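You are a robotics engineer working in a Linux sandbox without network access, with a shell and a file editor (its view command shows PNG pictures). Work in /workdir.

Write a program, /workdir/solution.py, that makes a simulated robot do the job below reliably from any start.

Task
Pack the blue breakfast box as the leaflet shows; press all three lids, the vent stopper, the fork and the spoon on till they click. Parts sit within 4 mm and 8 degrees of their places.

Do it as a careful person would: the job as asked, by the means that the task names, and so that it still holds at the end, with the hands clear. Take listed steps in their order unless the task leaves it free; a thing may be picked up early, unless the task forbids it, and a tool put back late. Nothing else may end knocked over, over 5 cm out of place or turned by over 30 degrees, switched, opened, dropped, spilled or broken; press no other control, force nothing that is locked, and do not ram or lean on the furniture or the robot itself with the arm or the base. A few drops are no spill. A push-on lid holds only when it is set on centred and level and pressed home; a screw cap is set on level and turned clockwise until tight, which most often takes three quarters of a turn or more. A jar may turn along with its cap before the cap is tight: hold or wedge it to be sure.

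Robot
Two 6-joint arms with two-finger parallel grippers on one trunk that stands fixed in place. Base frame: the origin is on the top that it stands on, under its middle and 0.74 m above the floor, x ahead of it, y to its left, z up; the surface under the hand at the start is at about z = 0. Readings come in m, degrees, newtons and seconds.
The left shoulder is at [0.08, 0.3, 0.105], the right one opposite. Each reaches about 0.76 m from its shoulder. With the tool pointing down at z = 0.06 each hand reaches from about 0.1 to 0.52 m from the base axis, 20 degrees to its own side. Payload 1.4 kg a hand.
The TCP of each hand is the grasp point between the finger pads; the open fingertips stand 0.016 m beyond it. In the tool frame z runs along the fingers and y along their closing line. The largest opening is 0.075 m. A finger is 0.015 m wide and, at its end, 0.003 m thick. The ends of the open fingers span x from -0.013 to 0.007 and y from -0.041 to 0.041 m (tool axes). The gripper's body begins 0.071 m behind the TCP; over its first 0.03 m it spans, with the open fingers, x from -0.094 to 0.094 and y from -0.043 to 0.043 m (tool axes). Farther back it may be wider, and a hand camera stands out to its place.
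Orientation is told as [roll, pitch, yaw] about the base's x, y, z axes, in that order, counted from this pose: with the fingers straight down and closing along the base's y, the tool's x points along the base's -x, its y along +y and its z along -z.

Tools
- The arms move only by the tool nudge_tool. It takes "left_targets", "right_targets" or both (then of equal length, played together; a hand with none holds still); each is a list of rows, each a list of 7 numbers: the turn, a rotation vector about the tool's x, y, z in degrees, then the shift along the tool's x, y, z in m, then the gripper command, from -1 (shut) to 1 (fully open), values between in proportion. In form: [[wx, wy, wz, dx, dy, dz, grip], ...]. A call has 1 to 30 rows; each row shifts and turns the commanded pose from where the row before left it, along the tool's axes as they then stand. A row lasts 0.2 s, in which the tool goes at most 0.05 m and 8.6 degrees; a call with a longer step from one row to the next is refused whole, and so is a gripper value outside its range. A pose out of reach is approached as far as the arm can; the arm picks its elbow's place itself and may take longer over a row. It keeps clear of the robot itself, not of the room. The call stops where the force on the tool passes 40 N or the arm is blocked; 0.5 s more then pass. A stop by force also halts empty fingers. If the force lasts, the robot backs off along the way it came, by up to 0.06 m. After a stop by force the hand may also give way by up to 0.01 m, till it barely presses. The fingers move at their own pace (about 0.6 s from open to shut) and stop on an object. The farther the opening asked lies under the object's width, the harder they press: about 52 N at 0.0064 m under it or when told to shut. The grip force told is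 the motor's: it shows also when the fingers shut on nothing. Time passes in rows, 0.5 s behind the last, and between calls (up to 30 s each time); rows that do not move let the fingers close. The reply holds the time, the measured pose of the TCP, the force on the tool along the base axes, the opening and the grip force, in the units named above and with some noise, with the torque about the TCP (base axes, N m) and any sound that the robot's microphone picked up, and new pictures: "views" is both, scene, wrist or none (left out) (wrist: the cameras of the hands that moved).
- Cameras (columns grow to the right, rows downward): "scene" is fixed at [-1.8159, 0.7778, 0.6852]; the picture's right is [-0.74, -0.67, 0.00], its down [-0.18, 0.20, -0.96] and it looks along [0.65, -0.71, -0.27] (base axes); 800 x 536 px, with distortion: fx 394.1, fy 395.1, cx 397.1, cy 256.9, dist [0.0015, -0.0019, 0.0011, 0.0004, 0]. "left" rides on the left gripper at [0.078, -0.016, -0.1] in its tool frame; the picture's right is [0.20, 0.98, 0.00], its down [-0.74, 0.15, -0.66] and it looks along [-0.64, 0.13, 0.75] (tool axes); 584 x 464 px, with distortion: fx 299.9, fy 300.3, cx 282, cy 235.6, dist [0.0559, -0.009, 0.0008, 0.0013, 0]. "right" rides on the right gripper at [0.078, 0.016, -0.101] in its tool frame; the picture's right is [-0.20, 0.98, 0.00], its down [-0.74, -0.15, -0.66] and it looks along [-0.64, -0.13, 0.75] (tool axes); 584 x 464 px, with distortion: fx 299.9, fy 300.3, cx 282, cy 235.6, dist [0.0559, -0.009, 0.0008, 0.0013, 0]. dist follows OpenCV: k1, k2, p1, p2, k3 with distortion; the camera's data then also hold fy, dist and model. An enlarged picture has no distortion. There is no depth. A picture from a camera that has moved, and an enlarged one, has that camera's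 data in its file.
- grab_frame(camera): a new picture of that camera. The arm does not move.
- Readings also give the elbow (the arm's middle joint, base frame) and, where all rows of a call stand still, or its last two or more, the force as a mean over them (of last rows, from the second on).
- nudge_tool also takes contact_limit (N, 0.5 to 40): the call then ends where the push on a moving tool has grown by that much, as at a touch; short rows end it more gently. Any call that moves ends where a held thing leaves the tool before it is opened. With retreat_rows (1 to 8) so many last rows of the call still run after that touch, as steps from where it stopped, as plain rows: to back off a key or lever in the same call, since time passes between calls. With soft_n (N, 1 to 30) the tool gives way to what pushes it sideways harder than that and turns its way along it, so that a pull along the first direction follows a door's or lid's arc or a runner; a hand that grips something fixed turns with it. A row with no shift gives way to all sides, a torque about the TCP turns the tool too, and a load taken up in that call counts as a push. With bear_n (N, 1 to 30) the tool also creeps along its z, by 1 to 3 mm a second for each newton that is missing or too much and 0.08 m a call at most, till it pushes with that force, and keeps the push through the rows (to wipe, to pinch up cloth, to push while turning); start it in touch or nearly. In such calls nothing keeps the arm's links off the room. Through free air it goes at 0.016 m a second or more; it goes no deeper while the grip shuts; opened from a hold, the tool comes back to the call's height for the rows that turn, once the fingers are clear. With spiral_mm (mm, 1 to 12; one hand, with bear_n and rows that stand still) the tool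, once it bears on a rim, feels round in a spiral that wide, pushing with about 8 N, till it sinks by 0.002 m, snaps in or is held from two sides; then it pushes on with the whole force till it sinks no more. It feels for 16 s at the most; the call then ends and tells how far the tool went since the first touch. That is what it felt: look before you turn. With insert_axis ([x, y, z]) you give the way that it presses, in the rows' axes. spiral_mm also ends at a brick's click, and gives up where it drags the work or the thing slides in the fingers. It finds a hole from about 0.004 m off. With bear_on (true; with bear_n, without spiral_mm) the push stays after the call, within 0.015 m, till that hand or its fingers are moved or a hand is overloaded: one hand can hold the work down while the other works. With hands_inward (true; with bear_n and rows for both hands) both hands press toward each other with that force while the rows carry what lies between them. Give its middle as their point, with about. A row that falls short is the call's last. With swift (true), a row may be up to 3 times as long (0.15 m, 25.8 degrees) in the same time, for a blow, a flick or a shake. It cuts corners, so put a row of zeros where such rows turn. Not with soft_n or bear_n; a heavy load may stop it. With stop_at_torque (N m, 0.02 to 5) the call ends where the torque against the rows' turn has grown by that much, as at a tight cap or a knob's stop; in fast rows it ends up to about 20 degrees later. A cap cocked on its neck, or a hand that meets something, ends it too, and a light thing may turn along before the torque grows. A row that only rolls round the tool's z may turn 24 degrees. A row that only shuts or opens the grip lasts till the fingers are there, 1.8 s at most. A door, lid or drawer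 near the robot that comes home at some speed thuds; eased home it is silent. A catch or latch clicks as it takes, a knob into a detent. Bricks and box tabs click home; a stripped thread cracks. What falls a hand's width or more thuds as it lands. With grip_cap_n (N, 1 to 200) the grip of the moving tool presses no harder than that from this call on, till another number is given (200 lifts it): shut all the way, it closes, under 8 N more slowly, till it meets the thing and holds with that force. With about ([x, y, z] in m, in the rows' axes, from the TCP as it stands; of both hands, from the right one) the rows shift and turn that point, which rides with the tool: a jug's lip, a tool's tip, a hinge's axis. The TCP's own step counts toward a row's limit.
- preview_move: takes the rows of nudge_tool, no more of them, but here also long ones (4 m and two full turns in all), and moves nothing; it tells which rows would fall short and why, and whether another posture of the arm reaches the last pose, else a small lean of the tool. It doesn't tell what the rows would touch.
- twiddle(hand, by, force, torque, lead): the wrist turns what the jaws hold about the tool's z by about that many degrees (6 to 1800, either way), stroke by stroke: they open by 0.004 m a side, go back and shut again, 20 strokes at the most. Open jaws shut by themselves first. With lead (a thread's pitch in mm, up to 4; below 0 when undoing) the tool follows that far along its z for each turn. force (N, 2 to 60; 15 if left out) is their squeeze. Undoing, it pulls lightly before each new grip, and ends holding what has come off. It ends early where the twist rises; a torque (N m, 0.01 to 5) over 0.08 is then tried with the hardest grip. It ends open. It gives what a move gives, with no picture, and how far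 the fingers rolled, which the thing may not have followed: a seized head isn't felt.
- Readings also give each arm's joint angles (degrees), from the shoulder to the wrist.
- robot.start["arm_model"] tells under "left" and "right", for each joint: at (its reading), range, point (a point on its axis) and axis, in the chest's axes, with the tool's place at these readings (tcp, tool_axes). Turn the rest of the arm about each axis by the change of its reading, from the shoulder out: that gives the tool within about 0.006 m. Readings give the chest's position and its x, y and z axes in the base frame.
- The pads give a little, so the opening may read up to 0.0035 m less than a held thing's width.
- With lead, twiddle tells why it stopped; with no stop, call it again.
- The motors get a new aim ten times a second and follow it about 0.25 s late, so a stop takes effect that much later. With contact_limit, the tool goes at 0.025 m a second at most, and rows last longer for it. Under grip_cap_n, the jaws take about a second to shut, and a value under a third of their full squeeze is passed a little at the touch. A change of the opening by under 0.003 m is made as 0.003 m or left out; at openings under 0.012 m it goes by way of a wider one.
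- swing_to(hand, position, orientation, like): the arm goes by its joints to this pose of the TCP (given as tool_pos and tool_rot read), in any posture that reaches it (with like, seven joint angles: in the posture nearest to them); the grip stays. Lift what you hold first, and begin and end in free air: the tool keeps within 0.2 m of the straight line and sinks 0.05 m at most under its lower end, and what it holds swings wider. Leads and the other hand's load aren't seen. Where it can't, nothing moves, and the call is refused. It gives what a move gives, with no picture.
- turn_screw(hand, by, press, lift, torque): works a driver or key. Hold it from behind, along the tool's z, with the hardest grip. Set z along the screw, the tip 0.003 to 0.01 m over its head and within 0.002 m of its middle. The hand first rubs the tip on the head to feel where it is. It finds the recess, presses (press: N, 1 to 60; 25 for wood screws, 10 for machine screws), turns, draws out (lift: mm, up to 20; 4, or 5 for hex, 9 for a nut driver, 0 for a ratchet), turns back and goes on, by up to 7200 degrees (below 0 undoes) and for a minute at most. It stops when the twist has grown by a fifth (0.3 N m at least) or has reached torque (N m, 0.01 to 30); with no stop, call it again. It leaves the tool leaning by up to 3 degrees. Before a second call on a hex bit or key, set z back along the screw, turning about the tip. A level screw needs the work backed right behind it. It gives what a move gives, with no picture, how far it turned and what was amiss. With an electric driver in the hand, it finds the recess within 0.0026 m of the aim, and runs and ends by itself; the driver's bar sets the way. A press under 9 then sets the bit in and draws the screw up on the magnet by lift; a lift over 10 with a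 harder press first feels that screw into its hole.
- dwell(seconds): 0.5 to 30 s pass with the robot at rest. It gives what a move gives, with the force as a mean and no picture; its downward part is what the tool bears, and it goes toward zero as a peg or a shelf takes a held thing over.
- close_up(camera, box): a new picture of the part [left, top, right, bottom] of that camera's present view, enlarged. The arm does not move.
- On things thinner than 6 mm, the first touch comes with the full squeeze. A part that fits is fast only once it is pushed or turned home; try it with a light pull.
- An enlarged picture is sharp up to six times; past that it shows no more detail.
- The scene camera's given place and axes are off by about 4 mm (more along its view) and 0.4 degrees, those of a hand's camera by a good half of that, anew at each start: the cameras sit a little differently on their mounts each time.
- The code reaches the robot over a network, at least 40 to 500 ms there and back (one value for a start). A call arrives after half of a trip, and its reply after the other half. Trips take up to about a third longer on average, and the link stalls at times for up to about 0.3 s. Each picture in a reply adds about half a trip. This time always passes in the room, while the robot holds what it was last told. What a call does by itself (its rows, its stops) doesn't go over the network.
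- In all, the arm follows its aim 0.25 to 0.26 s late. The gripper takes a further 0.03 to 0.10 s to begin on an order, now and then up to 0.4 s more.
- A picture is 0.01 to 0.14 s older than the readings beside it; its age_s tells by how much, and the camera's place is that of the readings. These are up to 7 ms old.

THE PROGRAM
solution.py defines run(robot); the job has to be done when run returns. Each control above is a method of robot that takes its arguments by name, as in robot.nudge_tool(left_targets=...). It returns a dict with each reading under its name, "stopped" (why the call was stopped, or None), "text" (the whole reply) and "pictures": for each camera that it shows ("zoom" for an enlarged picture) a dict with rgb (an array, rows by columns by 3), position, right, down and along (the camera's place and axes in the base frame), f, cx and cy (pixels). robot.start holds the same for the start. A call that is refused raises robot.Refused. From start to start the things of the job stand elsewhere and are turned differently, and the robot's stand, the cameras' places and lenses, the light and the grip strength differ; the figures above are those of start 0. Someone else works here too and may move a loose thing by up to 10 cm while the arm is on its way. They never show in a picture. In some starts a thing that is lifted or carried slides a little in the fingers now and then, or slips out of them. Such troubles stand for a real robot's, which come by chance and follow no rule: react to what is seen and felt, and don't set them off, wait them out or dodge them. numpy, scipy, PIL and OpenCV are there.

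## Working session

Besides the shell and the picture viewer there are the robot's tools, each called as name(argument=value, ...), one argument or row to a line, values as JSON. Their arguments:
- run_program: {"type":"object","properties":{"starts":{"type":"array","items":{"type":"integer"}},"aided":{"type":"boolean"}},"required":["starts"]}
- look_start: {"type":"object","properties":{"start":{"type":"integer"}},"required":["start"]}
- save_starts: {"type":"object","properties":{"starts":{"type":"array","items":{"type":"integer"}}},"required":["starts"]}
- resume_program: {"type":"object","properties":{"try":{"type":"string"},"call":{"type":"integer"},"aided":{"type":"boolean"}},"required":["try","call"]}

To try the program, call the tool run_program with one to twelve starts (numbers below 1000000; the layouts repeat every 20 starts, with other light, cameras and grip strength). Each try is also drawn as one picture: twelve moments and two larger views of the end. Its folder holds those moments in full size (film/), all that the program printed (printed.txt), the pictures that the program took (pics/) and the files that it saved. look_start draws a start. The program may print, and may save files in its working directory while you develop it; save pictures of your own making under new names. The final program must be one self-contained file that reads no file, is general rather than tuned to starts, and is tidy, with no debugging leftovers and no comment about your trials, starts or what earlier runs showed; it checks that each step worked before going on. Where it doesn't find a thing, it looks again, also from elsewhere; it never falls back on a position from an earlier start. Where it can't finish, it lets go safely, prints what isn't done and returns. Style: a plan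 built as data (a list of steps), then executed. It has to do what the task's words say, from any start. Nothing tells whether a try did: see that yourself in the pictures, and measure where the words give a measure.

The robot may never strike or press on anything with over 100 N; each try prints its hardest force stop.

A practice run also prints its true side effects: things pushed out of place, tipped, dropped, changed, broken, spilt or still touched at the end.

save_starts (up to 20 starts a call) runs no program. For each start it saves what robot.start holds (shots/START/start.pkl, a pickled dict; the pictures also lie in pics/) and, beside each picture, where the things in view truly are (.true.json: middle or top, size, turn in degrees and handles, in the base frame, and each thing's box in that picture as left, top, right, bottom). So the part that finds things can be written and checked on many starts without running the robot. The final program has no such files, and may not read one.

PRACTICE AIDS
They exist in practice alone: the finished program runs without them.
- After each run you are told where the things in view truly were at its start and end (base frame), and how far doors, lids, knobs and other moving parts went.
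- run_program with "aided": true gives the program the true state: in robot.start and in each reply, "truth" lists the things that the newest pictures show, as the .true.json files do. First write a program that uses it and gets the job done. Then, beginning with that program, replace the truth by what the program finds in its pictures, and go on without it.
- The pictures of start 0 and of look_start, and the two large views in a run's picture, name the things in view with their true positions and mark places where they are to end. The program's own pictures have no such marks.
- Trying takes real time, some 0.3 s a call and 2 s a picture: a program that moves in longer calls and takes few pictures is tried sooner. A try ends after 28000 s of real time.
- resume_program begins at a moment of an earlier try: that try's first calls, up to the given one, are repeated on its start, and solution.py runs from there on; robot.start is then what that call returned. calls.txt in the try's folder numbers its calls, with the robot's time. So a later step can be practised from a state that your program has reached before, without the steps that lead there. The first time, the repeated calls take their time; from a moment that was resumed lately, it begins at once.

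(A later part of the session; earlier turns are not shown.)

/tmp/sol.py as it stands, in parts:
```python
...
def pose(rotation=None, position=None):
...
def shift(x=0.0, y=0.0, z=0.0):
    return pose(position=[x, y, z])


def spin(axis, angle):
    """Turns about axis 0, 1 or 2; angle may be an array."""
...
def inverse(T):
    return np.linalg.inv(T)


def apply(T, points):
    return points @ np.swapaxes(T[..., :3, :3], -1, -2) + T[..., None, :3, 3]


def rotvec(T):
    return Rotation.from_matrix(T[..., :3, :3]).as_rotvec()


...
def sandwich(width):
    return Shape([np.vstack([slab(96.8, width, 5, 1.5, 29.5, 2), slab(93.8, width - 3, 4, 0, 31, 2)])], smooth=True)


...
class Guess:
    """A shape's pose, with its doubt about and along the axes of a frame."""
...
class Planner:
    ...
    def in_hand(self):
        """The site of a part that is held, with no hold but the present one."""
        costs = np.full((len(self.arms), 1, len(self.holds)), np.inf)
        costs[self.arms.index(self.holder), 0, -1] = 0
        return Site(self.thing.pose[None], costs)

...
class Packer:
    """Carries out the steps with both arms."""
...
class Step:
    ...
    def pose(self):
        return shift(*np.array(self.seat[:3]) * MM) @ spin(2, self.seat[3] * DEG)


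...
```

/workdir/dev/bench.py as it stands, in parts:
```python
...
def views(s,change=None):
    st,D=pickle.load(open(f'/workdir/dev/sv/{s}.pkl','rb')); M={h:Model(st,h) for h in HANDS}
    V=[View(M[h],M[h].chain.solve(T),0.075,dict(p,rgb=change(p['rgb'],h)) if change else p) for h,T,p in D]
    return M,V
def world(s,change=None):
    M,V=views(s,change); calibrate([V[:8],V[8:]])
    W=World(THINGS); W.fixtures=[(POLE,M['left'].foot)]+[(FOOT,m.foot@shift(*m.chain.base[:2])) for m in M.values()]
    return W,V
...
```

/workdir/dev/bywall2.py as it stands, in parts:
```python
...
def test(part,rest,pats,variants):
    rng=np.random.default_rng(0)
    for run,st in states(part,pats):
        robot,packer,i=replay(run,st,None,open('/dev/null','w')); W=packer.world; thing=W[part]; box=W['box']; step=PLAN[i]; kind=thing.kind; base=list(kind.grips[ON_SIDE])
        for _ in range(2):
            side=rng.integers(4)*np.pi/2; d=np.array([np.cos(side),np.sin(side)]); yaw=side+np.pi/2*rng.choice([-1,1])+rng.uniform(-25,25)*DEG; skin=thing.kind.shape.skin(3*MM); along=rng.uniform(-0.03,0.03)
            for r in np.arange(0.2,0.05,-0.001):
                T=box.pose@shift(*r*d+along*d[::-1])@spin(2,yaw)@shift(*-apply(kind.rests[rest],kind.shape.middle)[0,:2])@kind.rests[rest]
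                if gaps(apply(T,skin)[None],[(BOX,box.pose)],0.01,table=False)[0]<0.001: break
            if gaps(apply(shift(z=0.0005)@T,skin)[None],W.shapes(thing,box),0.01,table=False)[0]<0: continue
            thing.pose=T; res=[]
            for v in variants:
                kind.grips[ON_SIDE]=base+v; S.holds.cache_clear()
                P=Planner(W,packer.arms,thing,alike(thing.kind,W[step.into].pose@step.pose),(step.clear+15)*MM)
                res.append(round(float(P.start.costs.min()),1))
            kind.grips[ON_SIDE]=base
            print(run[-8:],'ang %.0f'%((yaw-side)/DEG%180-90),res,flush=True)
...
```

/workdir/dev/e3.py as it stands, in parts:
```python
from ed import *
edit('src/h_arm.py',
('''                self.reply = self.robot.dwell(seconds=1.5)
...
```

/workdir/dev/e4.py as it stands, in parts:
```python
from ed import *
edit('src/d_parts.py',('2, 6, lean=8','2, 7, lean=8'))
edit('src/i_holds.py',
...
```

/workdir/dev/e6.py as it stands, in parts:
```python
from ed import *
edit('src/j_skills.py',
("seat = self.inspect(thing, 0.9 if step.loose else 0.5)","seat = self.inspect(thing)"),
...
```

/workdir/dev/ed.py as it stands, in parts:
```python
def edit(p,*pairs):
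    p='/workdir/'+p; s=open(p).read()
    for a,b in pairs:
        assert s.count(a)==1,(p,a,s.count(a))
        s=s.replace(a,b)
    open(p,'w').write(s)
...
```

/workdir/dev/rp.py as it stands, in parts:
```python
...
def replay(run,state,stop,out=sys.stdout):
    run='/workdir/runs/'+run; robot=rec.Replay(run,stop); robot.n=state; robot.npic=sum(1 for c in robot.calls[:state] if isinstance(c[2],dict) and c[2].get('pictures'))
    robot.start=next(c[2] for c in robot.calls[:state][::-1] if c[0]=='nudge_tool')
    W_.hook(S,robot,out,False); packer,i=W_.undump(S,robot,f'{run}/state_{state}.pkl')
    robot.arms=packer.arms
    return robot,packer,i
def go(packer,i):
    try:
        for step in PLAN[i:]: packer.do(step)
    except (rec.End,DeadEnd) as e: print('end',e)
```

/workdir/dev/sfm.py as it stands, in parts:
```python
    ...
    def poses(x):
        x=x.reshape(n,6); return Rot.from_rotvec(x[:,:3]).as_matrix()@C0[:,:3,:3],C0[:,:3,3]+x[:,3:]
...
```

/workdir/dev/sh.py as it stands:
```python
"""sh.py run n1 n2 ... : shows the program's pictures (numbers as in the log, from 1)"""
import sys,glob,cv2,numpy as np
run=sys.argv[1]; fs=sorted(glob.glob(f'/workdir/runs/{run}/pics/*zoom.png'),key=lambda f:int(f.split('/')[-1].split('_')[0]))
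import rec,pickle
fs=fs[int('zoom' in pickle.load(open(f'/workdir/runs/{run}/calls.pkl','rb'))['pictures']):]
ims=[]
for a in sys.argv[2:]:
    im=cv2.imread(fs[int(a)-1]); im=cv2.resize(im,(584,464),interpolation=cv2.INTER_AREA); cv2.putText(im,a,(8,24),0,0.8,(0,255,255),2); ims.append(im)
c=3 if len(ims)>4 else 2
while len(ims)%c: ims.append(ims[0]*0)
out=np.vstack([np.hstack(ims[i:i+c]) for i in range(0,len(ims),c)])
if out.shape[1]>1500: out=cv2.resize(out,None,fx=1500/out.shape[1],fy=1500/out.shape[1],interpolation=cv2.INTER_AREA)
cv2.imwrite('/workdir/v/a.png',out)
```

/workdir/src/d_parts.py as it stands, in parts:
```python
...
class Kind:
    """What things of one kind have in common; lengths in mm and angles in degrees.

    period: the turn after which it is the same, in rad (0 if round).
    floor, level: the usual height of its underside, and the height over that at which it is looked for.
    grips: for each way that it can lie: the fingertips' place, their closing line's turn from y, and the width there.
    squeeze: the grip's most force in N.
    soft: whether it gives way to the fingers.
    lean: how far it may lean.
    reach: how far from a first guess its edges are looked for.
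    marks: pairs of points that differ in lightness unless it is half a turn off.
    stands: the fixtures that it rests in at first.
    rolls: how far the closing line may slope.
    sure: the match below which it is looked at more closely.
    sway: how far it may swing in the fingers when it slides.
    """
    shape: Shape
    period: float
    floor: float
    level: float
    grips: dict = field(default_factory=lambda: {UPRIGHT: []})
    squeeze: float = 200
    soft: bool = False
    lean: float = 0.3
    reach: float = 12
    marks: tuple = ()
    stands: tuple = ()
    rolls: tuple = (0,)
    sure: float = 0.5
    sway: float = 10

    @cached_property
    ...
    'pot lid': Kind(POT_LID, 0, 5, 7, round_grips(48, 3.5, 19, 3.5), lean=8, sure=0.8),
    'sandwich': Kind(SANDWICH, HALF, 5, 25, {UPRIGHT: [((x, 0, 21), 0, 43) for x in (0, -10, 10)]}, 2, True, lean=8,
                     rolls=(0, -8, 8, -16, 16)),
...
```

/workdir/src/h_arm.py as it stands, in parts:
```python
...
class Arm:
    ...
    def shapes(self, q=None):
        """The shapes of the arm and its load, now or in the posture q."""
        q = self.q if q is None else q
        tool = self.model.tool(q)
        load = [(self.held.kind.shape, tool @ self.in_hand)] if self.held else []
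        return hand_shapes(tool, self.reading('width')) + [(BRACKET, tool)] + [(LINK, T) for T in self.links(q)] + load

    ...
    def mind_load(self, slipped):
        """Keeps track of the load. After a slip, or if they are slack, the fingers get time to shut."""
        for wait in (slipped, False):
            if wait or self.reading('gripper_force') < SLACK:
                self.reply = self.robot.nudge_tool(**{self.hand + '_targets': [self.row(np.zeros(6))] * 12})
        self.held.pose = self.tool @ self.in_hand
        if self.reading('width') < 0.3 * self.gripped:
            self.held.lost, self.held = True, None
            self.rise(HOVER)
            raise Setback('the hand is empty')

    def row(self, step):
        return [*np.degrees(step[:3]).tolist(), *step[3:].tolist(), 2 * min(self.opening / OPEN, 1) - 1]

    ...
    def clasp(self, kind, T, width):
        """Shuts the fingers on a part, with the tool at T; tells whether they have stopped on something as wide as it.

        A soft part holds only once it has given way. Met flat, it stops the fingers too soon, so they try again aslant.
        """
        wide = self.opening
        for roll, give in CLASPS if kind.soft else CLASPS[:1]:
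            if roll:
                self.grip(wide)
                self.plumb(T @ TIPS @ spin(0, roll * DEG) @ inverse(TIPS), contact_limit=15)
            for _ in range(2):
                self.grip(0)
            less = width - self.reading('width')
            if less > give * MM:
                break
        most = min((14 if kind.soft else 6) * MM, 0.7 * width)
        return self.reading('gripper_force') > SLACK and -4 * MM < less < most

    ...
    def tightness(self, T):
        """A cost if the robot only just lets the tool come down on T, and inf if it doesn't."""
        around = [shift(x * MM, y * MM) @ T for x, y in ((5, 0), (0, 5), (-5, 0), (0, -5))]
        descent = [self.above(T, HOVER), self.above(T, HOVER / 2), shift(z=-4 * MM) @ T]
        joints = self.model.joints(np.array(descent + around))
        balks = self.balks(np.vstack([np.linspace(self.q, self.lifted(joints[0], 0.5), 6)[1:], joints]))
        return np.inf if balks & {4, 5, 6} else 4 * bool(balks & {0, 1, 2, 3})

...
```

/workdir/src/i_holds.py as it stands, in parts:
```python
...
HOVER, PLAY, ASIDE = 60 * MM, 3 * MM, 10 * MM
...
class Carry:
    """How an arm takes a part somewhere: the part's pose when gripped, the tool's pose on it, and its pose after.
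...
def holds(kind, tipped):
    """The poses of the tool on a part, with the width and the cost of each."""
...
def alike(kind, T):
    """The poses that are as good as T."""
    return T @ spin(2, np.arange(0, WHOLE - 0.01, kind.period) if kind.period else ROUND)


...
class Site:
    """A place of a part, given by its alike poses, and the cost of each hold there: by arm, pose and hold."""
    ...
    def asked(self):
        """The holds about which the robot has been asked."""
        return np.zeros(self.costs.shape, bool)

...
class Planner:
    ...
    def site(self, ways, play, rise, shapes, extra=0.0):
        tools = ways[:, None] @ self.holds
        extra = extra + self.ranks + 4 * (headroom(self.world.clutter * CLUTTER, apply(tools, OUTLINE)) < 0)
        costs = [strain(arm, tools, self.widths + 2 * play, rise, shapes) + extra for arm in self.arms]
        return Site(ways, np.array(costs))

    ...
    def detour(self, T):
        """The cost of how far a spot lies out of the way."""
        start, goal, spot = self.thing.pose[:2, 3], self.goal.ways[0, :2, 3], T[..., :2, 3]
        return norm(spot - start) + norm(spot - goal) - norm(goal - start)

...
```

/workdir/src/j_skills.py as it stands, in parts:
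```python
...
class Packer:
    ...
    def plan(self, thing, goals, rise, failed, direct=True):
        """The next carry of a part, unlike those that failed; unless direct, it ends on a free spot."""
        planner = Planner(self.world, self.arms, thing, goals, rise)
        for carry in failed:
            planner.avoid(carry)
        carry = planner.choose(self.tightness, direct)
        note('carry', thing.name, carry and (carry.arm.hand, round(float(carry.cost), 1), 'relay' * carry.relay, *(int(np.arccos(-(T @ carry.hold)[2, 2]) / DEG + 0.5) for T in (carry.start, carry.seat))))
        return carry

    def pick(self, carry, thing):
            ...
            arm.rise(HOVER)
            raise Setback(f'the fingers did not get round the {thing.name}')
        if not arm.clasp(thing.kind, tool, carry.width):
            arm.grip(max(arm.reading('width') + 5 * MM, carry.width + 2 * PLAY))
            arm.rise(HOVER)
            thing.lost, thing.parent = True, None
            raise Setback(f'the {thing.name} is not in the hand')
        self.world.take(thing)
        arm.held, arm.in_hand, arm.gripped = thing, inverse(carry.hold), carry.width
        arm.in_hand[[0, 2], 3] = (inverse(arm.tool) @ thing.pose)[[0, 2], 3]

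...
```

```bash
cd /workdir; cat src/i_holds.py; ./py sh.py 144_start261 94 95 96 97
```

```text
# ---------------------------------------------------------- choosing a hold

PITCHES = np.radians([0, -10, 10, -20, 20, -30, 30, -40, 40, -45, 45, -50, 50])
ROUND = np.arange(24) * 15 * DEG
HOVER, PLAY, ASIDE = 60 * MM, 3 * MM, 10 * MM
RELAY, STEEP = 1.5, 0.57
OUTLINE = np.vstack([PALM.skin(40 * MM), BRACKET.corners[:8]])
PROFILE = np.vstack([OUTLINE, np.unique(FINGERS[0].corners * [1, 0, 1], axis=0)])


@dataclass
class Carry:
    """How an arm takes a part somewhere: the part's pose when gripped, the tool's pose on it, and its pose after.

    Close to the robot, the shutting fingers may first draw the part aside to where it is gripped.
    """
    cost: float
    arm: Arm
    start: np.ndarray
    hold: np.ndarray
    width: float
    seat: np.ndarray
    relay: bool


@cache
def holds(kind, tipped):
    """The poses of the tool on a part, with the width and the cost of each."""
    found, rolls = [], np.radians(kind.rolls)
    for rest, grips in list(zip(kind.rests, kind.grips.values()))[:None if tipped else 1]:
        for (rank, (tip, line, width)), flip, pitch, roll in product(enumerate(grips), (0, HALF), PITCHES, rolls):
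            low_corner = shift(np.clip(pitch / (20 * DEG), -1, 1) * 4 * MM, 0, -16 * MM)
            deeper = shift(z=-abs(np.sin(roll)) * width * MM / 2)
            tips = shift(*np.array(tip) * MM) @ deeper @ spin(2, line * DEG + flip)
            found.append((inverse(rest) @ tips @ DOWN @ spin(0, roll) @ spin(1, pitch) @ low_corner,
                          (width + 25 * abs(roll)) * MM, 0.1 * (rank > 0) + abs(roll) / (4 * DEG)))
    return [np.array(column) for column in zip(*found)]


def alike(kind, T):
    """The poses that are as good as T."""
    return T @ spin(2, np.arange(0, WHOLE - 0.01, kind.period) if kind.period else ROUND)


def way_out(T, tool):
    """The steepest way up along those sides of a part at T that the fingers shut on, for a unit of height."""
    across = unit(tool[:3, 1] - (tool[:3, 1] @ T[:3, 2]) * T[:3, 2])
    return (UP - across[2] * across) / (1 - across[2] ** 2)


def reach_cost(arm, tools, rise):
    """The cost of coming down on each tool pose from rise above; inf where the joints can't."""
    cost = np.full(tools.shape[:-2], np.inf)
    steep = (tools[..., 2, 2] < -STEEP) & (np.abs(tools[..., 2, 1]) < 0.45)
    tools = tools[steep]
    low, high, hover = (arm.margin(arm.model.joints(shift(z=z) @ tools)) for z in (0, rise, HOVER))
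    margin, (shoulder, pole) = np.minimum(low, high), arm.berth(tools)
    awkward = ((np.arccos(np.clip(-tools[:, 2, 2], -1, 1)) / (25 * DEG)) ** 2 + 0.6 * ramp(tools[:, 2, 0], 0, -0.5)
               + 2 * ramp(margin, 12 * DEG, 0) ** 2 + (hover < 3 * DEG)
               + 3 * ramp(shoulder, 0.18, 0.135) ** 2 + 2 * ramp(pole, 0.16, 0.13))
    cost[steep] = np.where((margin > 3 * DEG) & (shoulder > 0.12), awkward, np.inf)
    return cost


def strain(arm, tools, openings, rise, shapes):
    """The cost of reaching each tool pose, and of the little room that the hand has there."""
    flat, openings = tools.reshape(-1, 4, 4), np.broadcast_to(openings, tools.shape[:-2]).ravel()
    _, first, back = np.unique(flat.reshape(-1, 16).round(4) + 0.0, axis=0, return_index=True, return_inverse=True)
    cost = reach_cost(arm, flat[first], rise)
    able = np.flatnonzero(np.isfinite(cost))
    for some in np.array_split(able, len(able) // 40 + 1) if len(able) else ():
        skin = arm.skin(arm.model.joints(flat[first[some]]), openings[first[some]])
        on_the_way = np.hstack([skin[:, 2 * len(FINGER_SKIN):] + z * MM * UP for z in (6, 13, 22, 35)])
        room = np.minimum(gaps(skin, shapes, 8 * MM), gaps(on_the_way, shapes, 12 * MM) - 4 * MM)
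        cost[some] += np.where(room > 0, 3 * ramp(room, 4 * MM, 0) ** 2 + 0.4 * ramp(room, 8 * MM, 4 * MM), np.inf)
    return cost[back].reshape(tools.shape[:-2])


@dataclass
class Site:
    """A place of a part, given by its alike poses, and the cost of each hold there: by arm, pose and hold."""
    ways: np.ndarray
    costs: np.ndarray

    @cached_property
    def asked(self):
        """The holds about which the robot has been asked."""
        return np.zeros(self.costs.shape, bool)

    @property
    def least(self):
        return self.costs.min(1)


class Planner:
    """Finds the best next carry of a part: to one of its goals, or else to a spot on the way there.

    A spot serves to change the arm or the hold, or to stand up a part that lies on its side.
    """

    def __init__(self, world, arms, thing, goals, rise):
        self.world, self.arms, self.thing = world, arms, thing
        self.tipped = thing.kind.rest_of(thing.pose) > 0
        self.holds, self.widths, self.ranks = holds(thing.kind, self.tipped)
        self.holder = next((arm for arm in arms if arm.held), None)
        if self.holder:
            self.holds = np.vstack([self.holds, [inverse(self.holder.in_hand)]])
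            self.widths, self.ranks = np.r_[self.widths, self.holder.gripped], np.r_[self.ranks, 0]
        self.start = self.in_hand() if self.holder else self.at_rest()
        self.goal = self.site(goals, (-0.75 if thing.kind.soft else 0.5) * MM, rise, world.shapes(thing))
        upward = (goals[:, None] @ self.holds)[..., 2, :3]
        self.goal.costs += np.where(upward[..., 0] < -0.55, np.inf, 6 * ramp(upward[..., 2], -0.82, -0.7))

    def site(self, ways, play, rise, shapes, extra=0.0):
        tools = ways[:, None] @ self.holds
        extra = extra + self.ranks + 4 * (headroom(self.world.clutter * CLUTTER, apply(tools, OUTLINE)) < 0)
        costs = [strain(arm, tools, self.widths + 2 * play, rise, shapes) + extra for arm in self.arms]
        return Site(ways, np.array(costs))

    def in_hand(self):
        """The site of a part that is held, with no hold but the present one."""
        costs = np.full((len(self.arms), 1, len(self.holds)), np.inf)
        costs[self.arms.index(self.holder), 0, -1] = 0
        return Site(self.thing.pose[None], costs)

    def at_rest(self):
        """The site where the part lies; holds that would catch another thing between the fingers are ruled out."""
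        thing, world = self.thing, self.world
        ways, boxed = alike(thing.kind, thing.pose), world.over_box(thing.middle, 0)
        cramped = not boxed and self.arms[0].cramped(shift(*thing.middle) @ DOWN)
        asides = np.repeat([0, ASIDE, -ASIDE] if cramped and thing.kind.stable else [0], len(ways))
        ways = np.resize(ways, (len(asides), 4, 4)) @ np.array([shift(y=aside) for aside in asides])
        asides = np.abs(asides[:, None])
        play, rise = (MM, HOVER) if boxed else (PLAY, HOVER / 2)
        site = self.site(ways, asides + play, rise, world.shapes(), asides / ASIDE)
        jaws = np.array([block((-5 * MM, 5 * MM), np.linspace(-0.5, 0.5, 25) * w, (0, 15 * MM)) for w in self.widths])
        jaws = apply(site.ways[:, None] @ self.holds, jaws)
        caught = gaps(np.concatenate(jaws), world.screens(thing, thing.parent), 1 * MM, table=False) < 0
        site.costs[:, caught.reshape(jaws.shape[:2])] = np.inf
        return site

    def avoid(self, carry):
        """Makes picks like that of a failed carry cost more."""
        apart = inverse(carry.start @ carry.hold) @ self.start.ways[:, None] @ self.holds
        angles = np.arccos(np.clip((np.trace(apart, axis1=2, axis2=3) - 2) / 2, -1, 1))
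        near = norm(apart[..., :3, 3]) < 0.05
        self.start.costs[self.arms.index(carry.arm)] += 2.5 * ramp(angles, 90 * DEG, 0) * near

    def spread(self, first, spots):
        """The cost of getting from a site to each spot, by way of others; all are given by the costs of their holds."""
        held = first
        for _ in range(1 + 2 * self.tipped):
            there = (spots + held).min((1, 2)) + RELAY
            held = np.minimum(first, (spots + there[:, None, None]).min(0))
        return there

    def detour(self, T):
        """The cost of how far a spot lies out of the way."""
        start, goal, spot = self.thing.pose[:2, 3], self.goal.ways[0, :2, 3], T[..., :2, 3]
        return norm(spot - start) + norm(spot - goal) - norm(goal - start)

    def spots(self):
        """The most promising sites for setting the part down."""
        thing, kind, relief = self.thing, self.thing.kind, self.world.relief(self.thing)
        poses, rough = [], []
        for rest in range(len(kind.rests) if self.tipped and not kind.period else 1):
            free = self.world.spots(thing, kind.rests[rest])
            free = free[np.argsort(norm(free[:, :2, 3] - self.goal.ways[0, :2, 3]))[:600 + 1200 * self.tipped]]
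            poses.append(free[np.random.default_rng(0).permutation(len(free))[:150]])
            tools = np.array([alike(kind, T)[::1 if kind.period else 2] for T in poses[-1]])[:, :, None] @ self.holds
            down = tools[..., 2, 2] < -STEEP
            tools[down] *= (headroom(relief, apply(tools[down], PROFILE)) > 0.5 * MM)[:, None, None]
            extra = self.ranks + self.detour(poses[-1])[:, None]
            rough.append(np.stack([reach_cost(arm, tools, HOVER).min(1) + extra for arm in self.arms], axis=1))
        through = sum(self.spread(end.least, np.vstack(rough)) for end in (self.start, self.goal))
        chosen = [some[i] for some, costs in zip(poses, np.split(through, np.cumsum([len(p) for p in poses])))
                  for i in np.argsort(costs)[:6] if np.isfinite(costs[i])]
        return [self.site(alike(kind, T), PLAY, HOVER, self.world.shapes(thing), self.detour(T)) for T in chosen]

    def choose(self, tightness, direct=True):
        """The best carry whose two ends the robot allows, if there is one."""
        ends, spots = [self.goal] * direct, None
        while True:
            first, last = self.start.least, self.goal.least
            handy = (first + last).min() < first.min() + last.min() + 2 * RELAY
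            if spots is None and not (direct and handy) and not self.thing.parent and self.thing.kind.stable:
                spots = self.spots()
                ends += spots
            if not ends:
                return None
            onward = np.r_[[0] * direct, self.spread(last, np.array([s.least for s in spots])) if spots else []]
            totals = np.array([first + end.least + cost for end, cost in zip(ends, onward)])
            if not np.isfinite(totals.min()):
                return None
            end, arm, hold = np.unravel_index(totals.argmin(), totals.shape)
            poses = []
            for site in (self.start, ends[end]):
                way = site.costs[arm, :, hold].argmin()
                if not (site is self.start and self.holder or site.asked[arm, way, hold]):
                    tools = site.ways[:, None] @ self.holds
                    same = (np.abs(tools - tools[way, hold]) < [0.1, 0.1, 0.1, 6 * MM]).all((2, 3))
                    site.costs[arm][same & ~site.asked[arm]] += tightness(self.arms[arm], tools[way, hold])
                    site.asked[arm] |= same
                    break
                poses.append(site.ways[way])
            else:
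                return Carry(totals.min(), self.arms[arm], poses[0], self.holds[hold], self.widths[hold],
                             poses[1], ends[end] is not self.goal)
```

View /workdir/v/a.png

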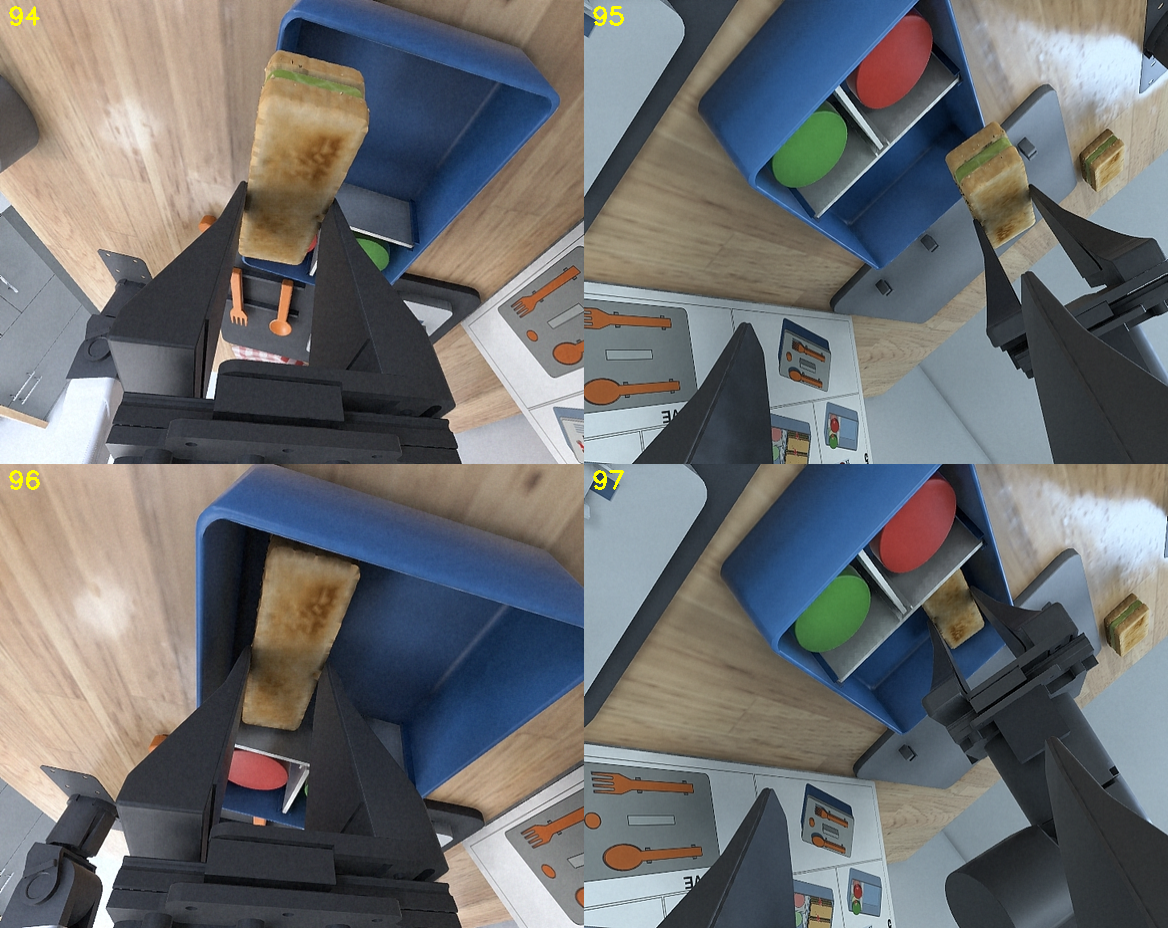

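```bash
cd /workdir; cat dev/rp.py; ls runs/144_start261 | grep state; ./py - <<'EOF'
from rp import *
import rp
robot,packer,i=replay('144_start261',312,331,open('/dev/null','w'))
orig=S.Packer.measure_held
def mh(self,arm,views,others,free):
    thing,tool=arm.held,views[0].tool
    print('in hand',np.round(np.degrees(rotvec(arm.in_hand@S.DOWN)),1),arm.in_hand[:3,3]*1000)
    screens=self.world.screens(thing)
    for w in (37,39,41):
      for a in (-8,0,8):
        g=S.Guess(S.sandwich(w),'toast',tool@S.TIPS@spin(0,a*DEG)@inverse(S.TIPS)@arm.in_hand,np.r_[5*DEG,5*DEG,1*DEG,4*MM,1*MM,4*MM],tool)
        S.fit(views,[g],screens,6*MM)
        print(w,a,np.round(np.degrees(rotvec(inverse(tool)@g.pose@S.DOWN)),1),(inverse(tool)@g.pose)[:3,3]*1000,round(g.match,2),g.seen)
    return orig(self,arm,views,others,free)
S.Packer.measure_held=mh
go(packer,i)
EOF
```

```text
"""Replays a run from one of its saved states."""
from base import *
import wrap as W_
def replay(run,state,stop,out=sys.stdout):
    run='/workdir/runs/'+run; robot=rec.Replay(run,stop); robot.n=state; robot.npic=sum(1 for c in robot.calls[:state] if isinstance(c[2],dict) and c[2].get('pictures'))
    robot.start=next(c[2] for c in robot.calls[:state][::-1] if c[0]=='nudge_tool')
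    W_.hook(S,robot,out,False); packer,i=W_.undump(S,robot,f'{run}/state_{state}.pkl')
    robot.arms=packer.arms
    return robot,packer,i
def go(packer,i):
    try:
        for step in PLAN[i:]: packer.do(step)
    except (rec.End,DeadEnd) as e: print('end',e)
state_105.pkl
state_135.pkl
state_236.pkl
state_276.pkl
state_312.pkl
state_34.pkl
state_71.pkl
in hand [-8.  10.   0.7] [ 5.3  2.5 33.4]
37 -8 [-1.9 14.5  0.9] [ 8.1  0.6 38.9] 0.76 0.3350988002447106
37 0 [-1.1 14.5  0.8] [ 8.1  0.4 39. ] 0.77 0.335193427790098
37 8 [-0.3 14.6  0.6] [ 8.   0.2 39.1] 0.78 0.33746425723784634
39 -8 [-5.5  8.3  1. ] [ 7.1  0.3 34.4] 0.29 0.336059204451533
39 0 [-3.   7.8 -0. ] [ 7.  -0.1 34.4] 0.35 0.3193854157931499
39 8 [ 1.7 13.9  0.2] [ 8.4 -0.3 38.5] 0.38 0.3342512746020101
41 -8 [-5.6 14.5 -0. ] [ 8.2  0.7 38.9] 0.21 0.3350544688722153
41 0 [-2.3  7.8 -0.1] [ 7.1 -1.2 34.4] 0.27 0.3211647017402711
41 8 [-1.1  7.8 -0.3] [ 7.1 -1.3 34.3] 0.25 0.32083128715135234
end 
```

```bash
cd /workdir && ./py bcmp.py c2 && ./py - <<'EOF'
from ed import *
edit('src/i_holds.py',
("""    Close to the robot, the shutting fingers may first draw the part aside to where it is gripped.
    \"\"\"
    cost: float
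    arm: Arm
    start: np.ndarray
    hold: np.ndarray
    width: float
""","""    Close to the robot, the shutting fingers may first draw the part aside to where it is gripped.
    If they meet it aslant, it turns to lie flat between them; in_hand is its pose in the tool's frame after that.
    \"\"\"
    cost: float
    arm: Arm
    start: np.ndarray
    hold: np.ndarray
    in_hand: np.ndarray
    width: float
"""),
('''    """The poses of the tool on a part, with the width and the cost of each."""''',
 '''    """The poses of the tool on a part, as it picks and as it carries it, with the width and the cost of each."""'''),
("""            tips = shift(*np.array(tip) * MM) @ deeper @ spin(2, line * DEG + flip)
            found.append((inverse(rest) @ tips @ DOWN @ spin(0, roll) @ spin(1, pitch) @ low_corner,
""","""            tips = inverse(rest) @ shift(*np.array(tip) * MM) @ deeper @ spin(2, line * DEG + flip) @ DOWN
            found.append((*(tips @ spin(0, angle) @ spin(1, pitch) @ low_corner for angle in (roll, 0)),
"""),
("""    \"\"\"A place of a part, given by its alike poses, and the cost of each hold there: by arm, pose and hold.\"\"\"
    ways: np.ndarray
    costs""","""    \"\"\"A place of a part: its alike poses, the tool's poses on them, and their costs, by arm, pose and hold.\"\"\"
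    ways: np.ndarray
    tools: np.ndarray
    costs"""),
("self.holds, self.widths, self.ranks = holds(thing.kind, self.tipped)","self.picks, self.holds, self.widths, self.ranks = holds(thing.kind, self.tipped)"),
("""            self.holds = np.vstack([self.holds, [inverse(self.holder.in_hand)]])
""","""            self.picks = self.holds = np.vstack([self.holds, [inverse(self.holder.in_hand)]])
"""),
("self.goal = self.site(goals, (-0.75","self.goal = self.site(goals, self.holds, (-0.75"),
("upward = (goals[:, None] @ self.holds)[..., 2, :3]","upward = self.goal.tools[..., 2, :3]"),
("""    def site(self, ways, play, rise, shapes, extra=0.0):
        tools = ways[:, None] @ self.holds
""","""    def site(self, ways, holds, play, rise, shapes, extra=0.0):
        tools = ways[:, None] @ holds
"""),
("return Site(ways, np.array(costs))","return Site(ways, tools, np.array(costs))"),
("return Site(self.thing.pose[None], costs)","return Site(self.thing.pose[None], self.thing.pose @ self.holds[None], costs)"),
("site = self.site(ways, asides + play,","site = self.site(ways, self.picks, asides + play,"),
("jaws = apply(site.ways[:, None] @ self.holds, jaws)","jaws = apply(site.tools, jaws)"),
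("@ self.start.ways[:, None] @ self.holds\n","@ self.start.tools\n"),
("""        return [self.site(alike(kind, T), PLAY, HOVER, self.world.shapes(thing), self.detour(T)) for T in chosen]""",
"""        shapes = self.world.shapes(thing)
        return [self.site(alike(kind, T), self.holds, PLAY, HOVER, shapes, self.detour(T)) for T in chosen]"""),
("""                    tools = site.ways[:, None] @ self.holds
                    same = (np.abs(tools - tools[way, hold]) < [0.1, 0.1, 0.1, 6 * MM]).all((2, 3))
                    site.costs[arm][same & ~site.asked[arm]] += tightness(self.arms[arm], tools[way, hold])
""","""                    tool = site.tools[way, hold]
                    same = (np.abs(site.tools - tool) < [0.1, 0.1, 0.1, 6 * MM]).all((2, 3))
                    site.costs[arm][same & ~site.asked[arm]] += tightness(self.arms[arm], tool)
"""),
("""                return Carry(totals.min(), self.arms[arm], poses[0], self.holds[hold], self.widths[hold],
                             poses[1], ends[end] is not self.goal)""",
"""                return Carry(totals.min(), self.arms[arm], poses[0], self.picks[hold], inverse(self.holds[hold]),
                             self.widths[hold], poses[1], ends[end] is not self.goal)"""))
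edit('src/j_skills.py',
("arm.held, arm.in_hand, arm.gripped = thing, inverse(carry.hold), carry.width","arm.held, arm.in_hand, arm.gripped = thing, carry.in_hand.copy(), carry.width"),
("for T in (carry.start, carry.seat))))","for T in (carry.start, carry.seat @ inverse(carry.hold @ carry.in_hand)))))"))
edit('src/h_arm.py',
("""                self.reply = self.robot.nudge_tool(**{self.hand + '_targets': [self.row(np.zeros(6))] * 12})""",
"""                self.reply = self.robot.nudge_tool(**{self.hand + '_targets': [[0] * 6 + [-1]] * 12})"""),
("""        A soft part holds only once it has given way. Met flat, it stops the fingers too soon, so they try again aslant.
""","""        A soft part holds only once it has given way. Met flat, it stops the fingers too soon, so they try again aslant.
        From then on they are told to stay wide enough not to dent it.
"""),
("""        most = min((14 if kind.soft""","""        self.opening = kind.least * MM
        most = min((14 if kind.soft"""))
edit('src/d_parts.py',
("    soft: whether it gives way to the fingers.\n","    least: the width down to which it may be squeezed, if it is soft.\n"),
("    soft: bool = False\n","    least: float = 0\n"),
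("""    @property
    def portable(self):""","""    @property
    def soft(self):
        return self.least > 0

    @property
    def portable(self):"""),
("for x in (0, -10, 10)]}, 2, True, lean=8,","for x in (0, -10, 10)]}, 2, 36, lean=8,"))
EOF
grep -n "holds(" src/*.py; grep -n "def undump" -A25 dev/wrap.py; printf "144_start506 245 2\n144_start261 312 1\n" > dev/resume.txt
```

```text
106 stopper m0.40
108 starts 1 with remarks
leaflet:0.79/0.72 one board:0.90/0.70 other board:0.81/0.65 box:0.98/0.95 box lid:0.90/0.77 long divider:0.78/0.62 short divider:0.75/0.62 first sandwich:0.89/0.70 second sandwich:0.82/0.60 red pot:0.95/0.90 red pot lid:0.94/0.88 green pot:0.90/0.46 green pot lid:0.94/0.88 stopper:0.91/0.73 fork:0.94/0.81 spoon:0.95/0.90
bare [49943.   51013.3  64072.5  67466.25 67999.  ] clutter [ 7726.    8306.95 11186.5  15413.2  18553.  ]
src/i_holds.py:31:def holds(kind, tipped):
src/i_holds.py:109:        self.picks, self.holds, self.widths, self.ranks = holds(thing.kind, self.tipped)
20:def undump(S,robot,name):
21-    c=consts(S); c.update(robot=robot,none=None,reply=robot.start)
22-    class U(pickle.Unpickler):
23-        def persistent_load(s,n): return c[n]
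24-    out=U(open(name,'rb')).load()
25-    for a in out[0].arms:
26-        if a.__dict__.get('stances',0) is None: del a.__dict__['stances']
27-    return out
28-def hook(S,robot,f,states=True):
29-    U=np.r_[[S.DEG]*3,[S.MM]*3]
30-    def fmt(w):
31-        if isinstance(w,S.Guess): return 'm%.2f s%.0f'%(w.match,w.seen*1000)
32-        if isinstance(w,np.ndarray) and w.shape==(6,): return '['+' '.join('%.1f'%x for x in w/U)+']'
33-        if isinstance(w,float): return '%.3g'%w
34-        if isinstance(w,tuple) and w and w[0]=='truth': return versus(*w[1:])
35-        return str(w)
36-    def true(thing,T):
37-        c=[t for t in robot.truth or [] if t['name'].endswith(NAMES.get(thing.name,thing.name))]
38-        return min(c,key=lambda t:S.norm(np.array(t['centre'])-T[:3,3])) if c else None
39-    def versus(thing,T,box):
40-        M=T@S.shift(*thing.kind.shape.middle); e=S.inverse(box.pose)@M; per=thing.kind.period
41-        out='est(%.1f %.1f %.1f %.1f)'%(*e[:3,3]*1000,wrap(S.yaw_of(e),per/1.999)/S.DEG if per else 0)
42-        a,b=true(thing,M),true(box,box.pose)
43-        if a and b:
44-            y=b['yaw']*S.DEG; y+=np.pi*(abs(wrap(y-S.yaw_of(box.pose)))>2)
45-            p=S.apply(S.inverse(S.shift(*b['centre'])@S.shift(z=-0.028)@S.spin(2,y)),np.array(a['centre']))[0]*1000
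```

resume_program(
  try="144_start506",
  call=245,
)

```text
start 506: the program ran to its end; ended at 701 s after 79 calls; force stops 0; side effects: none; picture: runs/145_start506/film.png
truly, at the start (base frame, m): blue breakfast box middle [0.286, 0.203, 0.028], turned -90.0 degrees; long divider middle [0.354, 0.378, 0.033], turned -90.0 degrees; short divider middle [0.209, 0.38, 0.033], turned 0.0 degrees; green dip pot middle [0.101, 0.532, 0.018], turned 6.0 degrees; red dip pot middle [0.184, 0.545, 0.028], turned -90.0 degrees; toasted sandwich middle [0.461, 0.559, 0.023], turned 127.0 degrees; toasted sandwich middle [0.358, 0.567, 0.026], turned -105.0 degrees; green pot lid middle [0.264, 0.46, 0.015], turned -90.0 degrees; box lid middle [0.391, -0.117, 0.026], turned 167.0 degrees; orange vent stopper middle [0.096, 0.022, 0.009], turned -165.0 degrees; orange fork middle [0.172, -0.039, 0.023], turned -93.0 degrees; orange spoon middle [0.231, -0.042, 0.023], turned -93.0 degrees; napkin middle [0.276, -0.37, 0.024], its own corners [[0.283, -0.385, 0.001], [0.339, -0.451, 0.005], [0.352, -0.379, 0.031], [0.157, -0.283, 0.003]], 23% lying open; grey packing board middle [0.294, 0.485, 0.013], turned -90.0 degrees; black packing board middle [0.279, -0.091, 0.009], turned -93.0 degrees
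truly, at the end (base frame, m): blue breakfast box middle [0.286, 0.204, 0.028], turned -90.0 degrees; long divider middle [0.286, 0.182, 0.027], turned -90.0 degrees; short divider middle [0.287, 0.146, 0.027], turned -89.0 degrees; green dip pot middle [0.316, 0.145, 0.022], turned 19.0 degrees; red dip pot middle [0.256, 0.146, 0.022], turned 115.0 degrees; toasted sandwich middle [0.259, 0.241, 0.02], turned 90.0 degrees; toasted sandwich middle [0.313, 0.241, 0.02], turned 90.0 degrees; green pot lid middle [0.316, 0.145, 0.037], turned 119.0 degrees; red pot lid middle [0.256, 0.146, 0.037], turned 61.0 degrees; box lid middle [0.391, -0.117, 0.026], turned 167.0 degrees; orange vent stopper middle [0.096, 0.022, 0.009], turned -165.0 degrees; orange fork middle [0.172, -0.039, 0.023], turned -93.0 degrees; orange spoon middle [0.231, -0.042, 0.023], turned -93.0 degrees; grey packing board middle [0.294, 0.485, 0.013], turned -90.0 degrees; napkin middle [0.276, -0.37, 0.024], its own corners [[0.283, -0.385, 0.001], [0.339, -0.451, 0.005], [0.352, -0.379, 0.031], [0.157, -0.283, 0.003]], 23% lying open
```

resume_program(
  try="144_start261",
  call=312,
)

```text
start 261: the program ran to its end; ended at 747 s after 56 calls; force stops 0; side effects: none; picture: runs/146_start261/film.png
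truly, at the start (base frame, m): blue breakfast box middle [0.326, 0.015, 0.028], turned -97.0 degrees; long divider middle [0.404, 0.228, 0.033], turned -90.0 degrees; green dip pot middle [0.24, 0.146, 0.021], turned -1.0 degrees; red dip pot middle [0.234, 0.395, 0.028], turned -90.0 degrees; toasted sandwich middle [0.159, 0.455, 0.016], turned -91.0 degrees; toasted sandwich middle [0.519, 0.322, 0.021], turned -109.0 degrees; green pot lid middle [0.314, 0.31, 0.015], turned -90.0 degrees; red pot lid middle [0.144, 0.194, 0.005], turned 165.0 degrees; box lid middle [0.404, -0.225, 0.026], turned -90.0 degrees; orange fork middle [0.234, -0.209, 0.023], turned -90.0 degrees; orange spoon middle [0.294, -0.208, 0.023], turned -90.0 degrees; grey packing board middle [0.344, 0.335, 0.013], turned -90.0 degrees; black packing board middle [0.344, -0.255, 0.009], turned -90.0 degrees; napkin middle [0.326, -0.52, 0.024], its own corners [[0.333, -0.535, 0.001], [0.389, -0.601, 0.005], [0.402, -0.529, 0.031], [0.207, -0.433, 0.003]], 23% lying open; leaflet middle [0.596, 0.04, 0.133], turned -90.0 degrees
truly, at the end (base frame, m): blue breakfast box middle [0.326, 0.014, 0.028], turned -97.0 degrees; long divider middle [0.323, -0.008, 0.027], turned -97.0 degrees; short divider middle [0.319, -0.043, 0.027], turned -97.0 degrees; toasted sandwich middle [0.159, 0.455, 0.016], turned -91.0 degrees; toasted sandwich middle [0.295, 0.062, 0.043], turned 83.0 degrees; green pot lid middle [0.349, -0.047, 0.037], turned -171.0 degrees; red pot lid middle [0.289, -0.04, 0.037], turned 157.0 degrees; box lid middle [0.404, -0.225, 0.026], turned -90.0 degrees; orange fork middle [0.234, -0.208, 0.023], turned -90.0 degrees; orange spoon middle [0.294, -0.208, 0.023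], turned -90.0 degrees; napkin middle [0.326, -0.52, 0.024], its own corners [[0.333, -0.535, 0.001], [0.389, -0.601, 0.005], [0.402, -0.529, 0.031], [0.207, -0.433, 0.003]], 23% lying open; grey packing board middle [0.344, 0.335, 0.013], turned -90.0 degrees; black packing board middle [0.344, -0.255, 0.009], turned -90.0 degrees
Stopped, as no hand can take the first sandwich to its place. Not done: first sandwich
```

```bash
cd /workdir; ./lg 145_start506 0 400 170 | head -70; echo; ./lg 146_start261 0 400 200
```

```text
['144_start506', '245', '2']
#0/0 STEP first sandwich
#0/0 carry first sandwich ('left', 11.1, 'relay', 9, 0)
 .1 l n12 [459 548 96.8] F [-8 -6 -3] w75 g0 
#2/1 sight first sandwich [0.2 -0.1 0 1.2 -0.4 0] m0.77 s279
 .3 l n4 grip=2 [467 552.4 67.9] F [4 3 1] w62.1 g0 
#4/2 sight first sandwich [0.3 -0.2 0 0.5 1 0.1] m0.82 s260
 .5 l n1 cont=15 [465.6 551.2 63.8] F [3 2 1] w62.1 g0 
 .6 l n6 cont=15 [463 548.8 38.6] F [-4 -3 -1] w62.1 g0 
#6/2 down 2.18 [0.4 -0.1 -0.1 0.3 -0.2 -2.2] [0 0 0]
 .7 l n1 [463.2 549.1 38.4] F [6 4 2] w43 g4 
 .8 l n1 [463.2 549.1 38.2] F [3 2 2] w42.6 g2 
 .9 l n20 [463.6 550.1 51.9] F [-3 -3 -2] w37.6 g4 
 .10 l n4 [461.6 549.5 97.3] F [-3 -1 -2] w37.6 g5 
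 .12 l n50 [326.8 447.2 88.6] F [2 1 0] w37.6 g4 
 .13 l n8 cont=15 [323.7 447.4 50.9] F [0 0 2] w37.6 g4 
 .14 l n2 cont=15 [324.2 448.5 45.2] F [1 0 5] w37.8 g5 
 .15 l n1 [323.4 448 44 ] F [-1 -2 1] w62.6 g0 
 .16 l n6 [324 448.2 100.9] F [-0 0 -1] w62.6 g0 
#16/2 carry first sandwich ('left', 1.4, '', 0, 0)
#17/3 sight first sandwich [0 0 -0.3 -2.3 2 0.1] m0.85 s265
 .18 l n5 grip=2 [321.1 447.7 71.2] F [1 0 1] w55.7 g0 
#19/4 sight first sandwich [0.1 0 0.1 0.5 0.6 0] m0.82 s260
 .20 l n2 cont=15 [323.1 448.9 62.5] F [1 -0 1] w55.7 g0 
 .21 l n3 cont=15 [322.7 449.7 47.9] F [0 0 1] w55.7 g0 
#21/4 down -0.554 [-0.1 0.2 0.3 -0.2 0.4 0.6] [0 0 0]
 .22 l n1 [323 450.3 47.3] F [1 -1 2] w38.7 g4 
 .23 l n1 [322.9 450.3 47.3] F [1 1 3] w38.7 g3 
 .24 l n20 [322.6 449.9 60.3] F [-1 0 -2] w38.7 g3 
 .25 l n4 [323 449 106.3] F [0 -0 -2] w38.7 g2 
 .27 l n55 [258.1 242.3 105.8] F [-2 1 -2] w38.7 g3 
 .28 r n19 [312.3 18.3 148.4] F [3 0 1] w75 g0 
 .29 l n1 [258.1 242.3 105.8] F [-0 1 -0] w38.7 g3 
#30/5 sight box [0 0 -0.3 -0.8 0.4 0.2] m1.00 s172
#31/6 watcher box [-0.5 0.2 -0.3 -2.2 -0.4 -3.5] m0.80 s588 m0.72 s585 m0.79 s589 m0.84 s591 m0.54 s575 m0.83 s591 m0.38 s591 m0.21 s577 m0.59 s591 m0.80 s589 m0.59 s584 
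#31/6 held first sandwich [0 -1.6 0.3 0.3 -0.3 1] m0.95 s336
#31/6 sight box [0 0 0 -0.1 -0.2 0.4] m0.86 s773
#31/6 at est(-38.5 -26.7 85.4 -0.4)
 .32 l n3 cont=15 [258.4 241.5 95.2] F [1 -0 1] w38.7 g3 
 .33 l n10 cont=15 [257.5 242.7 50.1] F [-0 -1 0] w38.7 g3 
#34/7 sight box [-0.1 0 0.2 0.7 -0.1 0.5] m0.80 s327
#35/8 watcher box [-0.5 0.2 0 -1.6 -0.2 -3.2] m0.69 s596 m0.79 s600 m0.77 s600 m0.82 s600 m0.63 s592 m0.81 s600 m0.63 s607 m0.22 s589 m0.65 s605 m0.78 s600 m0.77 s598 m0.
#35/8 held first sandwich [0 0.4 0 -0.3 0.1 0] m0.86 s252
#35/8 sight box [0 0 0.1 0.1 0 0.3] m0.67 s928
#35/8 at est(-39.1 -27.5 28.8 -0.6)
 .36 l n1 cont=15 [257.5 240.3 47.7] F [-0 1 1] w38.7 g3 
 .37 l n1 cont=15 [258.2 240.5 44.4] F [-3 1 -2] w38.7 g3 
 .38 l n1 cont=15 [258.5 241.1 42.5] F [0 0 1] w38.7 g4 
#39/9 sight box [-0.1 0 0 0.2 0 0] m0.67 s307
#40/10 watcher box [-0.6 0.2 0 -1.4 -0.3 -3.1] m0.67 s590 m0.77 s592 m0.76 s592 m0.81 s592 m0.64 s581 m0.81 s592 m0.63 s592 m0.41 s541 m0.62 s592 m0.68 s590 m0.75 s591 m0
#40/10 held first sandwich [0 0.1 0 -0.1 0 0] m0.98 s193
#40/10 sight box [0 0 0 0 0.1 0.1] m0.61 s893
#40/10 at est(-37.5 -26.7 21.2 0.2)
#40/10 down 0.461 0.698 0.698
 .41 l n1 [258.7 241.1 42 ] F [0 0 2] w45.8 g0 
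 .42 l n6 [258.5 241.1 102 ] F [-2 1 -4] w45.8 g0 
 .43 r n19 [169.1 -532.1 214.9] F [0 0 -1] w75 g0 
 .44 l n4 [262.2 276.2 163.6] F [1 1 2] w74.9 g0 
#45/11 sight box [0 0 -0.1 -1.1 0.6 0.1] m1.00 s350
#45/11 sight first sandwich [0 0 0.2 -0.1 -0.2 0.2] m1.00 s269
#45/11 seated [0 0 0.2 -0.2 -0.2 0.2] est(-37.3 -26.8 20.7 0.3)
#45/11 STEP second sandwich
#45/11 carry second sandwich ('left', 2.5, '', 10, 10)
 .46 l n14 [359.6 556.6 106.2] F [-6 -4 -3] w74.9 g0 
#47/12 sight second sandwich [-0.1 0 -0.1 1.1 -0.1 -0.5] m0.55 s260
 .48 l n5 grip=2 [362 556.9 68.1] F [0 1 1] w55.8 g0 
#49/13 sight second sandwich [-0.1 0 0.1 0.5 0.1 -0.4] m0.57 s251
 .50 l n2 cont=15 [361.9 556.4 61.4] F [1 1 2] w55.8 g0 
 .51 l n3 cont=15 [362.3 556.6 46.1] F [1 0 2] w55.8 g0 
#51/13 down -0.947 [0.3 -0.2 -0.2 0.5 -0.4 0.9] [0 0 0]

['144_start261', '312', '1']
#0/0 STEP first sandwich
#0/0 carry first sandwich ('left', 8.7, 'relay', 17, 20)
 .2 r n24 [167.1 -530 221 ] F [2 -3 3] w75 g0 
 .3 l n13 [520.7 319.6 102.6] F [-8 0 -3] w75 g0 
#4/1 sight first sandwich [0.6 -1.1 0.1 0.5 2.2 0.1] m0.81 s221
 .5 l n5 grip=2 [519.7 321.3 71 ] F [3 1 2] w60 g0 
#6/2 sight first sandwich [0.1 0.4 -0.3 0.5 -1.8 -0.1] m0.69 s242
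 .7 l n2 cont=15 [522.4 320.6 64.1] F [3 0 1] w60 g0 
 .8 l n5 cont=15 [520.1 321.3 42 ] F [0 -0 1] w60 g0 
#8/2 down -0.734 [0.1 -0.2 -0.2 -0.1 -1 0.8] [0 0 0]
 .9 l n1 [520.6 321.1 42.4] F [8 1 1] w40.5 g3 
 .10 l n1 [520.5 321.1 42.1] F [4 -0 1] w40.5 g3 
 .11 l n20 [520 321 55.7] F [0 0 -1] w40.5 g3 
 .12 l n4 [520.5 320.7 103.6] F [-8 0 -2] w40.5 g3 
 .13 l n16 [442.4 302.2 90.8] F [0 1 0] w40.5 g3 
 .14 l n9 cont=15 [445.3 300.5 51.4] F [0 1 0] w40.5 g2 
 .15 l n2 cont=15 [443.2 301.5 45.1] F [2 0 0] w40.5 g2 
 .16 l n1 [443.7 302.3 44.3] F [-0 -0 -1] w59.4 g0 
 .17 l n6 [444.4 303.1 104.3] F [2 -1 1] w59.4 g0 
#17/2 carry first sandwich ('left', 1.4, '', 0, 0)
 .18 l n4 [443.9 304.5 111.9] F [2 0 0] w75 g0 
#19/3 sight first sandwich [0 0 -0.1 -1.2 0.2 0.5] m0.72 s265
 .20 l n6 grip=2 [443.7 304.8 72.7] F [1 0 1] w54.3 g0 
#21/4 sight first sandwich [0 0 0.1 0.5 0.5 0] m0.73 s259
 .22 l n2 cont=15 [444.2 305.4 65 ] F [3 -0 1] w57.3 g0 
 .23 l n3 cont=15 [443.5 305.7 51.5] F [1 -0 1] w57 g0 
#23/4 down -0.218 [0 0.1 -0.1 0.1 0.1 0.2] [0 0 0]
 .24 l n1 [443.9 306.8 51.8] F [3 0 2] w38.1 g3 
 .25 l n1 [443.9 306.8 51.8] F [2 -1 2] w38.1 g5 
 .26 l n20 [443 306.7 64.4] F [-4 -0 -1] w38.1 g4 
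 .27 l n4 [443.9 306.3 109.4] F [-2 -0 -3] w38.1 g4 
 .31 l n5 [297.7 48.8 167.8] F [-3 4 -3] w36 g0 
#31/4 setback the hand is empty
#31/4 find first sandwich
#32/4 allows left [236.5 38.9 182.3] None
 .33 l n6 [236.1 39.2 182.4] F [-0 -0 -1] w75 g0 
 .35 l n11 [291.7 87.4 248.1] F [-2 2 -4] w75 g0 
#36/6 search first sandwich [286.5 71.3 29.2] 31.5 m0.99 s398
#36/6 found [286.5 71.3 29.2] 31.5
 .37 l n7 [321.5 88 149 ] F [-4 2 -2] w75 g0 
 .39 l n27 [233.9 40.5 150.5] F [-2 2 -2] w75 g0 
 .41 l n16 [230.9 115.1 178.3] F [2 -2 3] w75 g0 
#42/9 orient first sandwich 32.3 m0.91 s475
#42/9 carry first sandwich None
#42/9 find first sandwich
#43/9 allows left [236.5 38.9 182.3] None
 .44 l n7 [237.7 39.6 183.1] F [-0 3 -3] w75 g0 
 .47 l n19 [333.6 145.6 154.7] F [-1 -0 -0] w75 g0 
#48/11 search first sandwich [286.8 72 29.7] 31.9 m1.00 s391
#48/11 found [286.8 72 29.7] 31.9
 .49 l n13 [234 39.9 151.6] F [-1 2 -2] w75 g0 
 .51 l n18 [319.7 172.5 122 ] F [5 1 1] w75 g0 
#53/13 allows left [201.1 53.6 156.4] None
 .54 l n13 [201.1 54 156.1] F [2 -2 2] w75 g0 
#55/14 orient first sandwich 32.2 m0.90 s439
#55/14 carry first sandwich None
 .56 l n26 [166 532 217.8] F [1 2 3] w75 g0 
```

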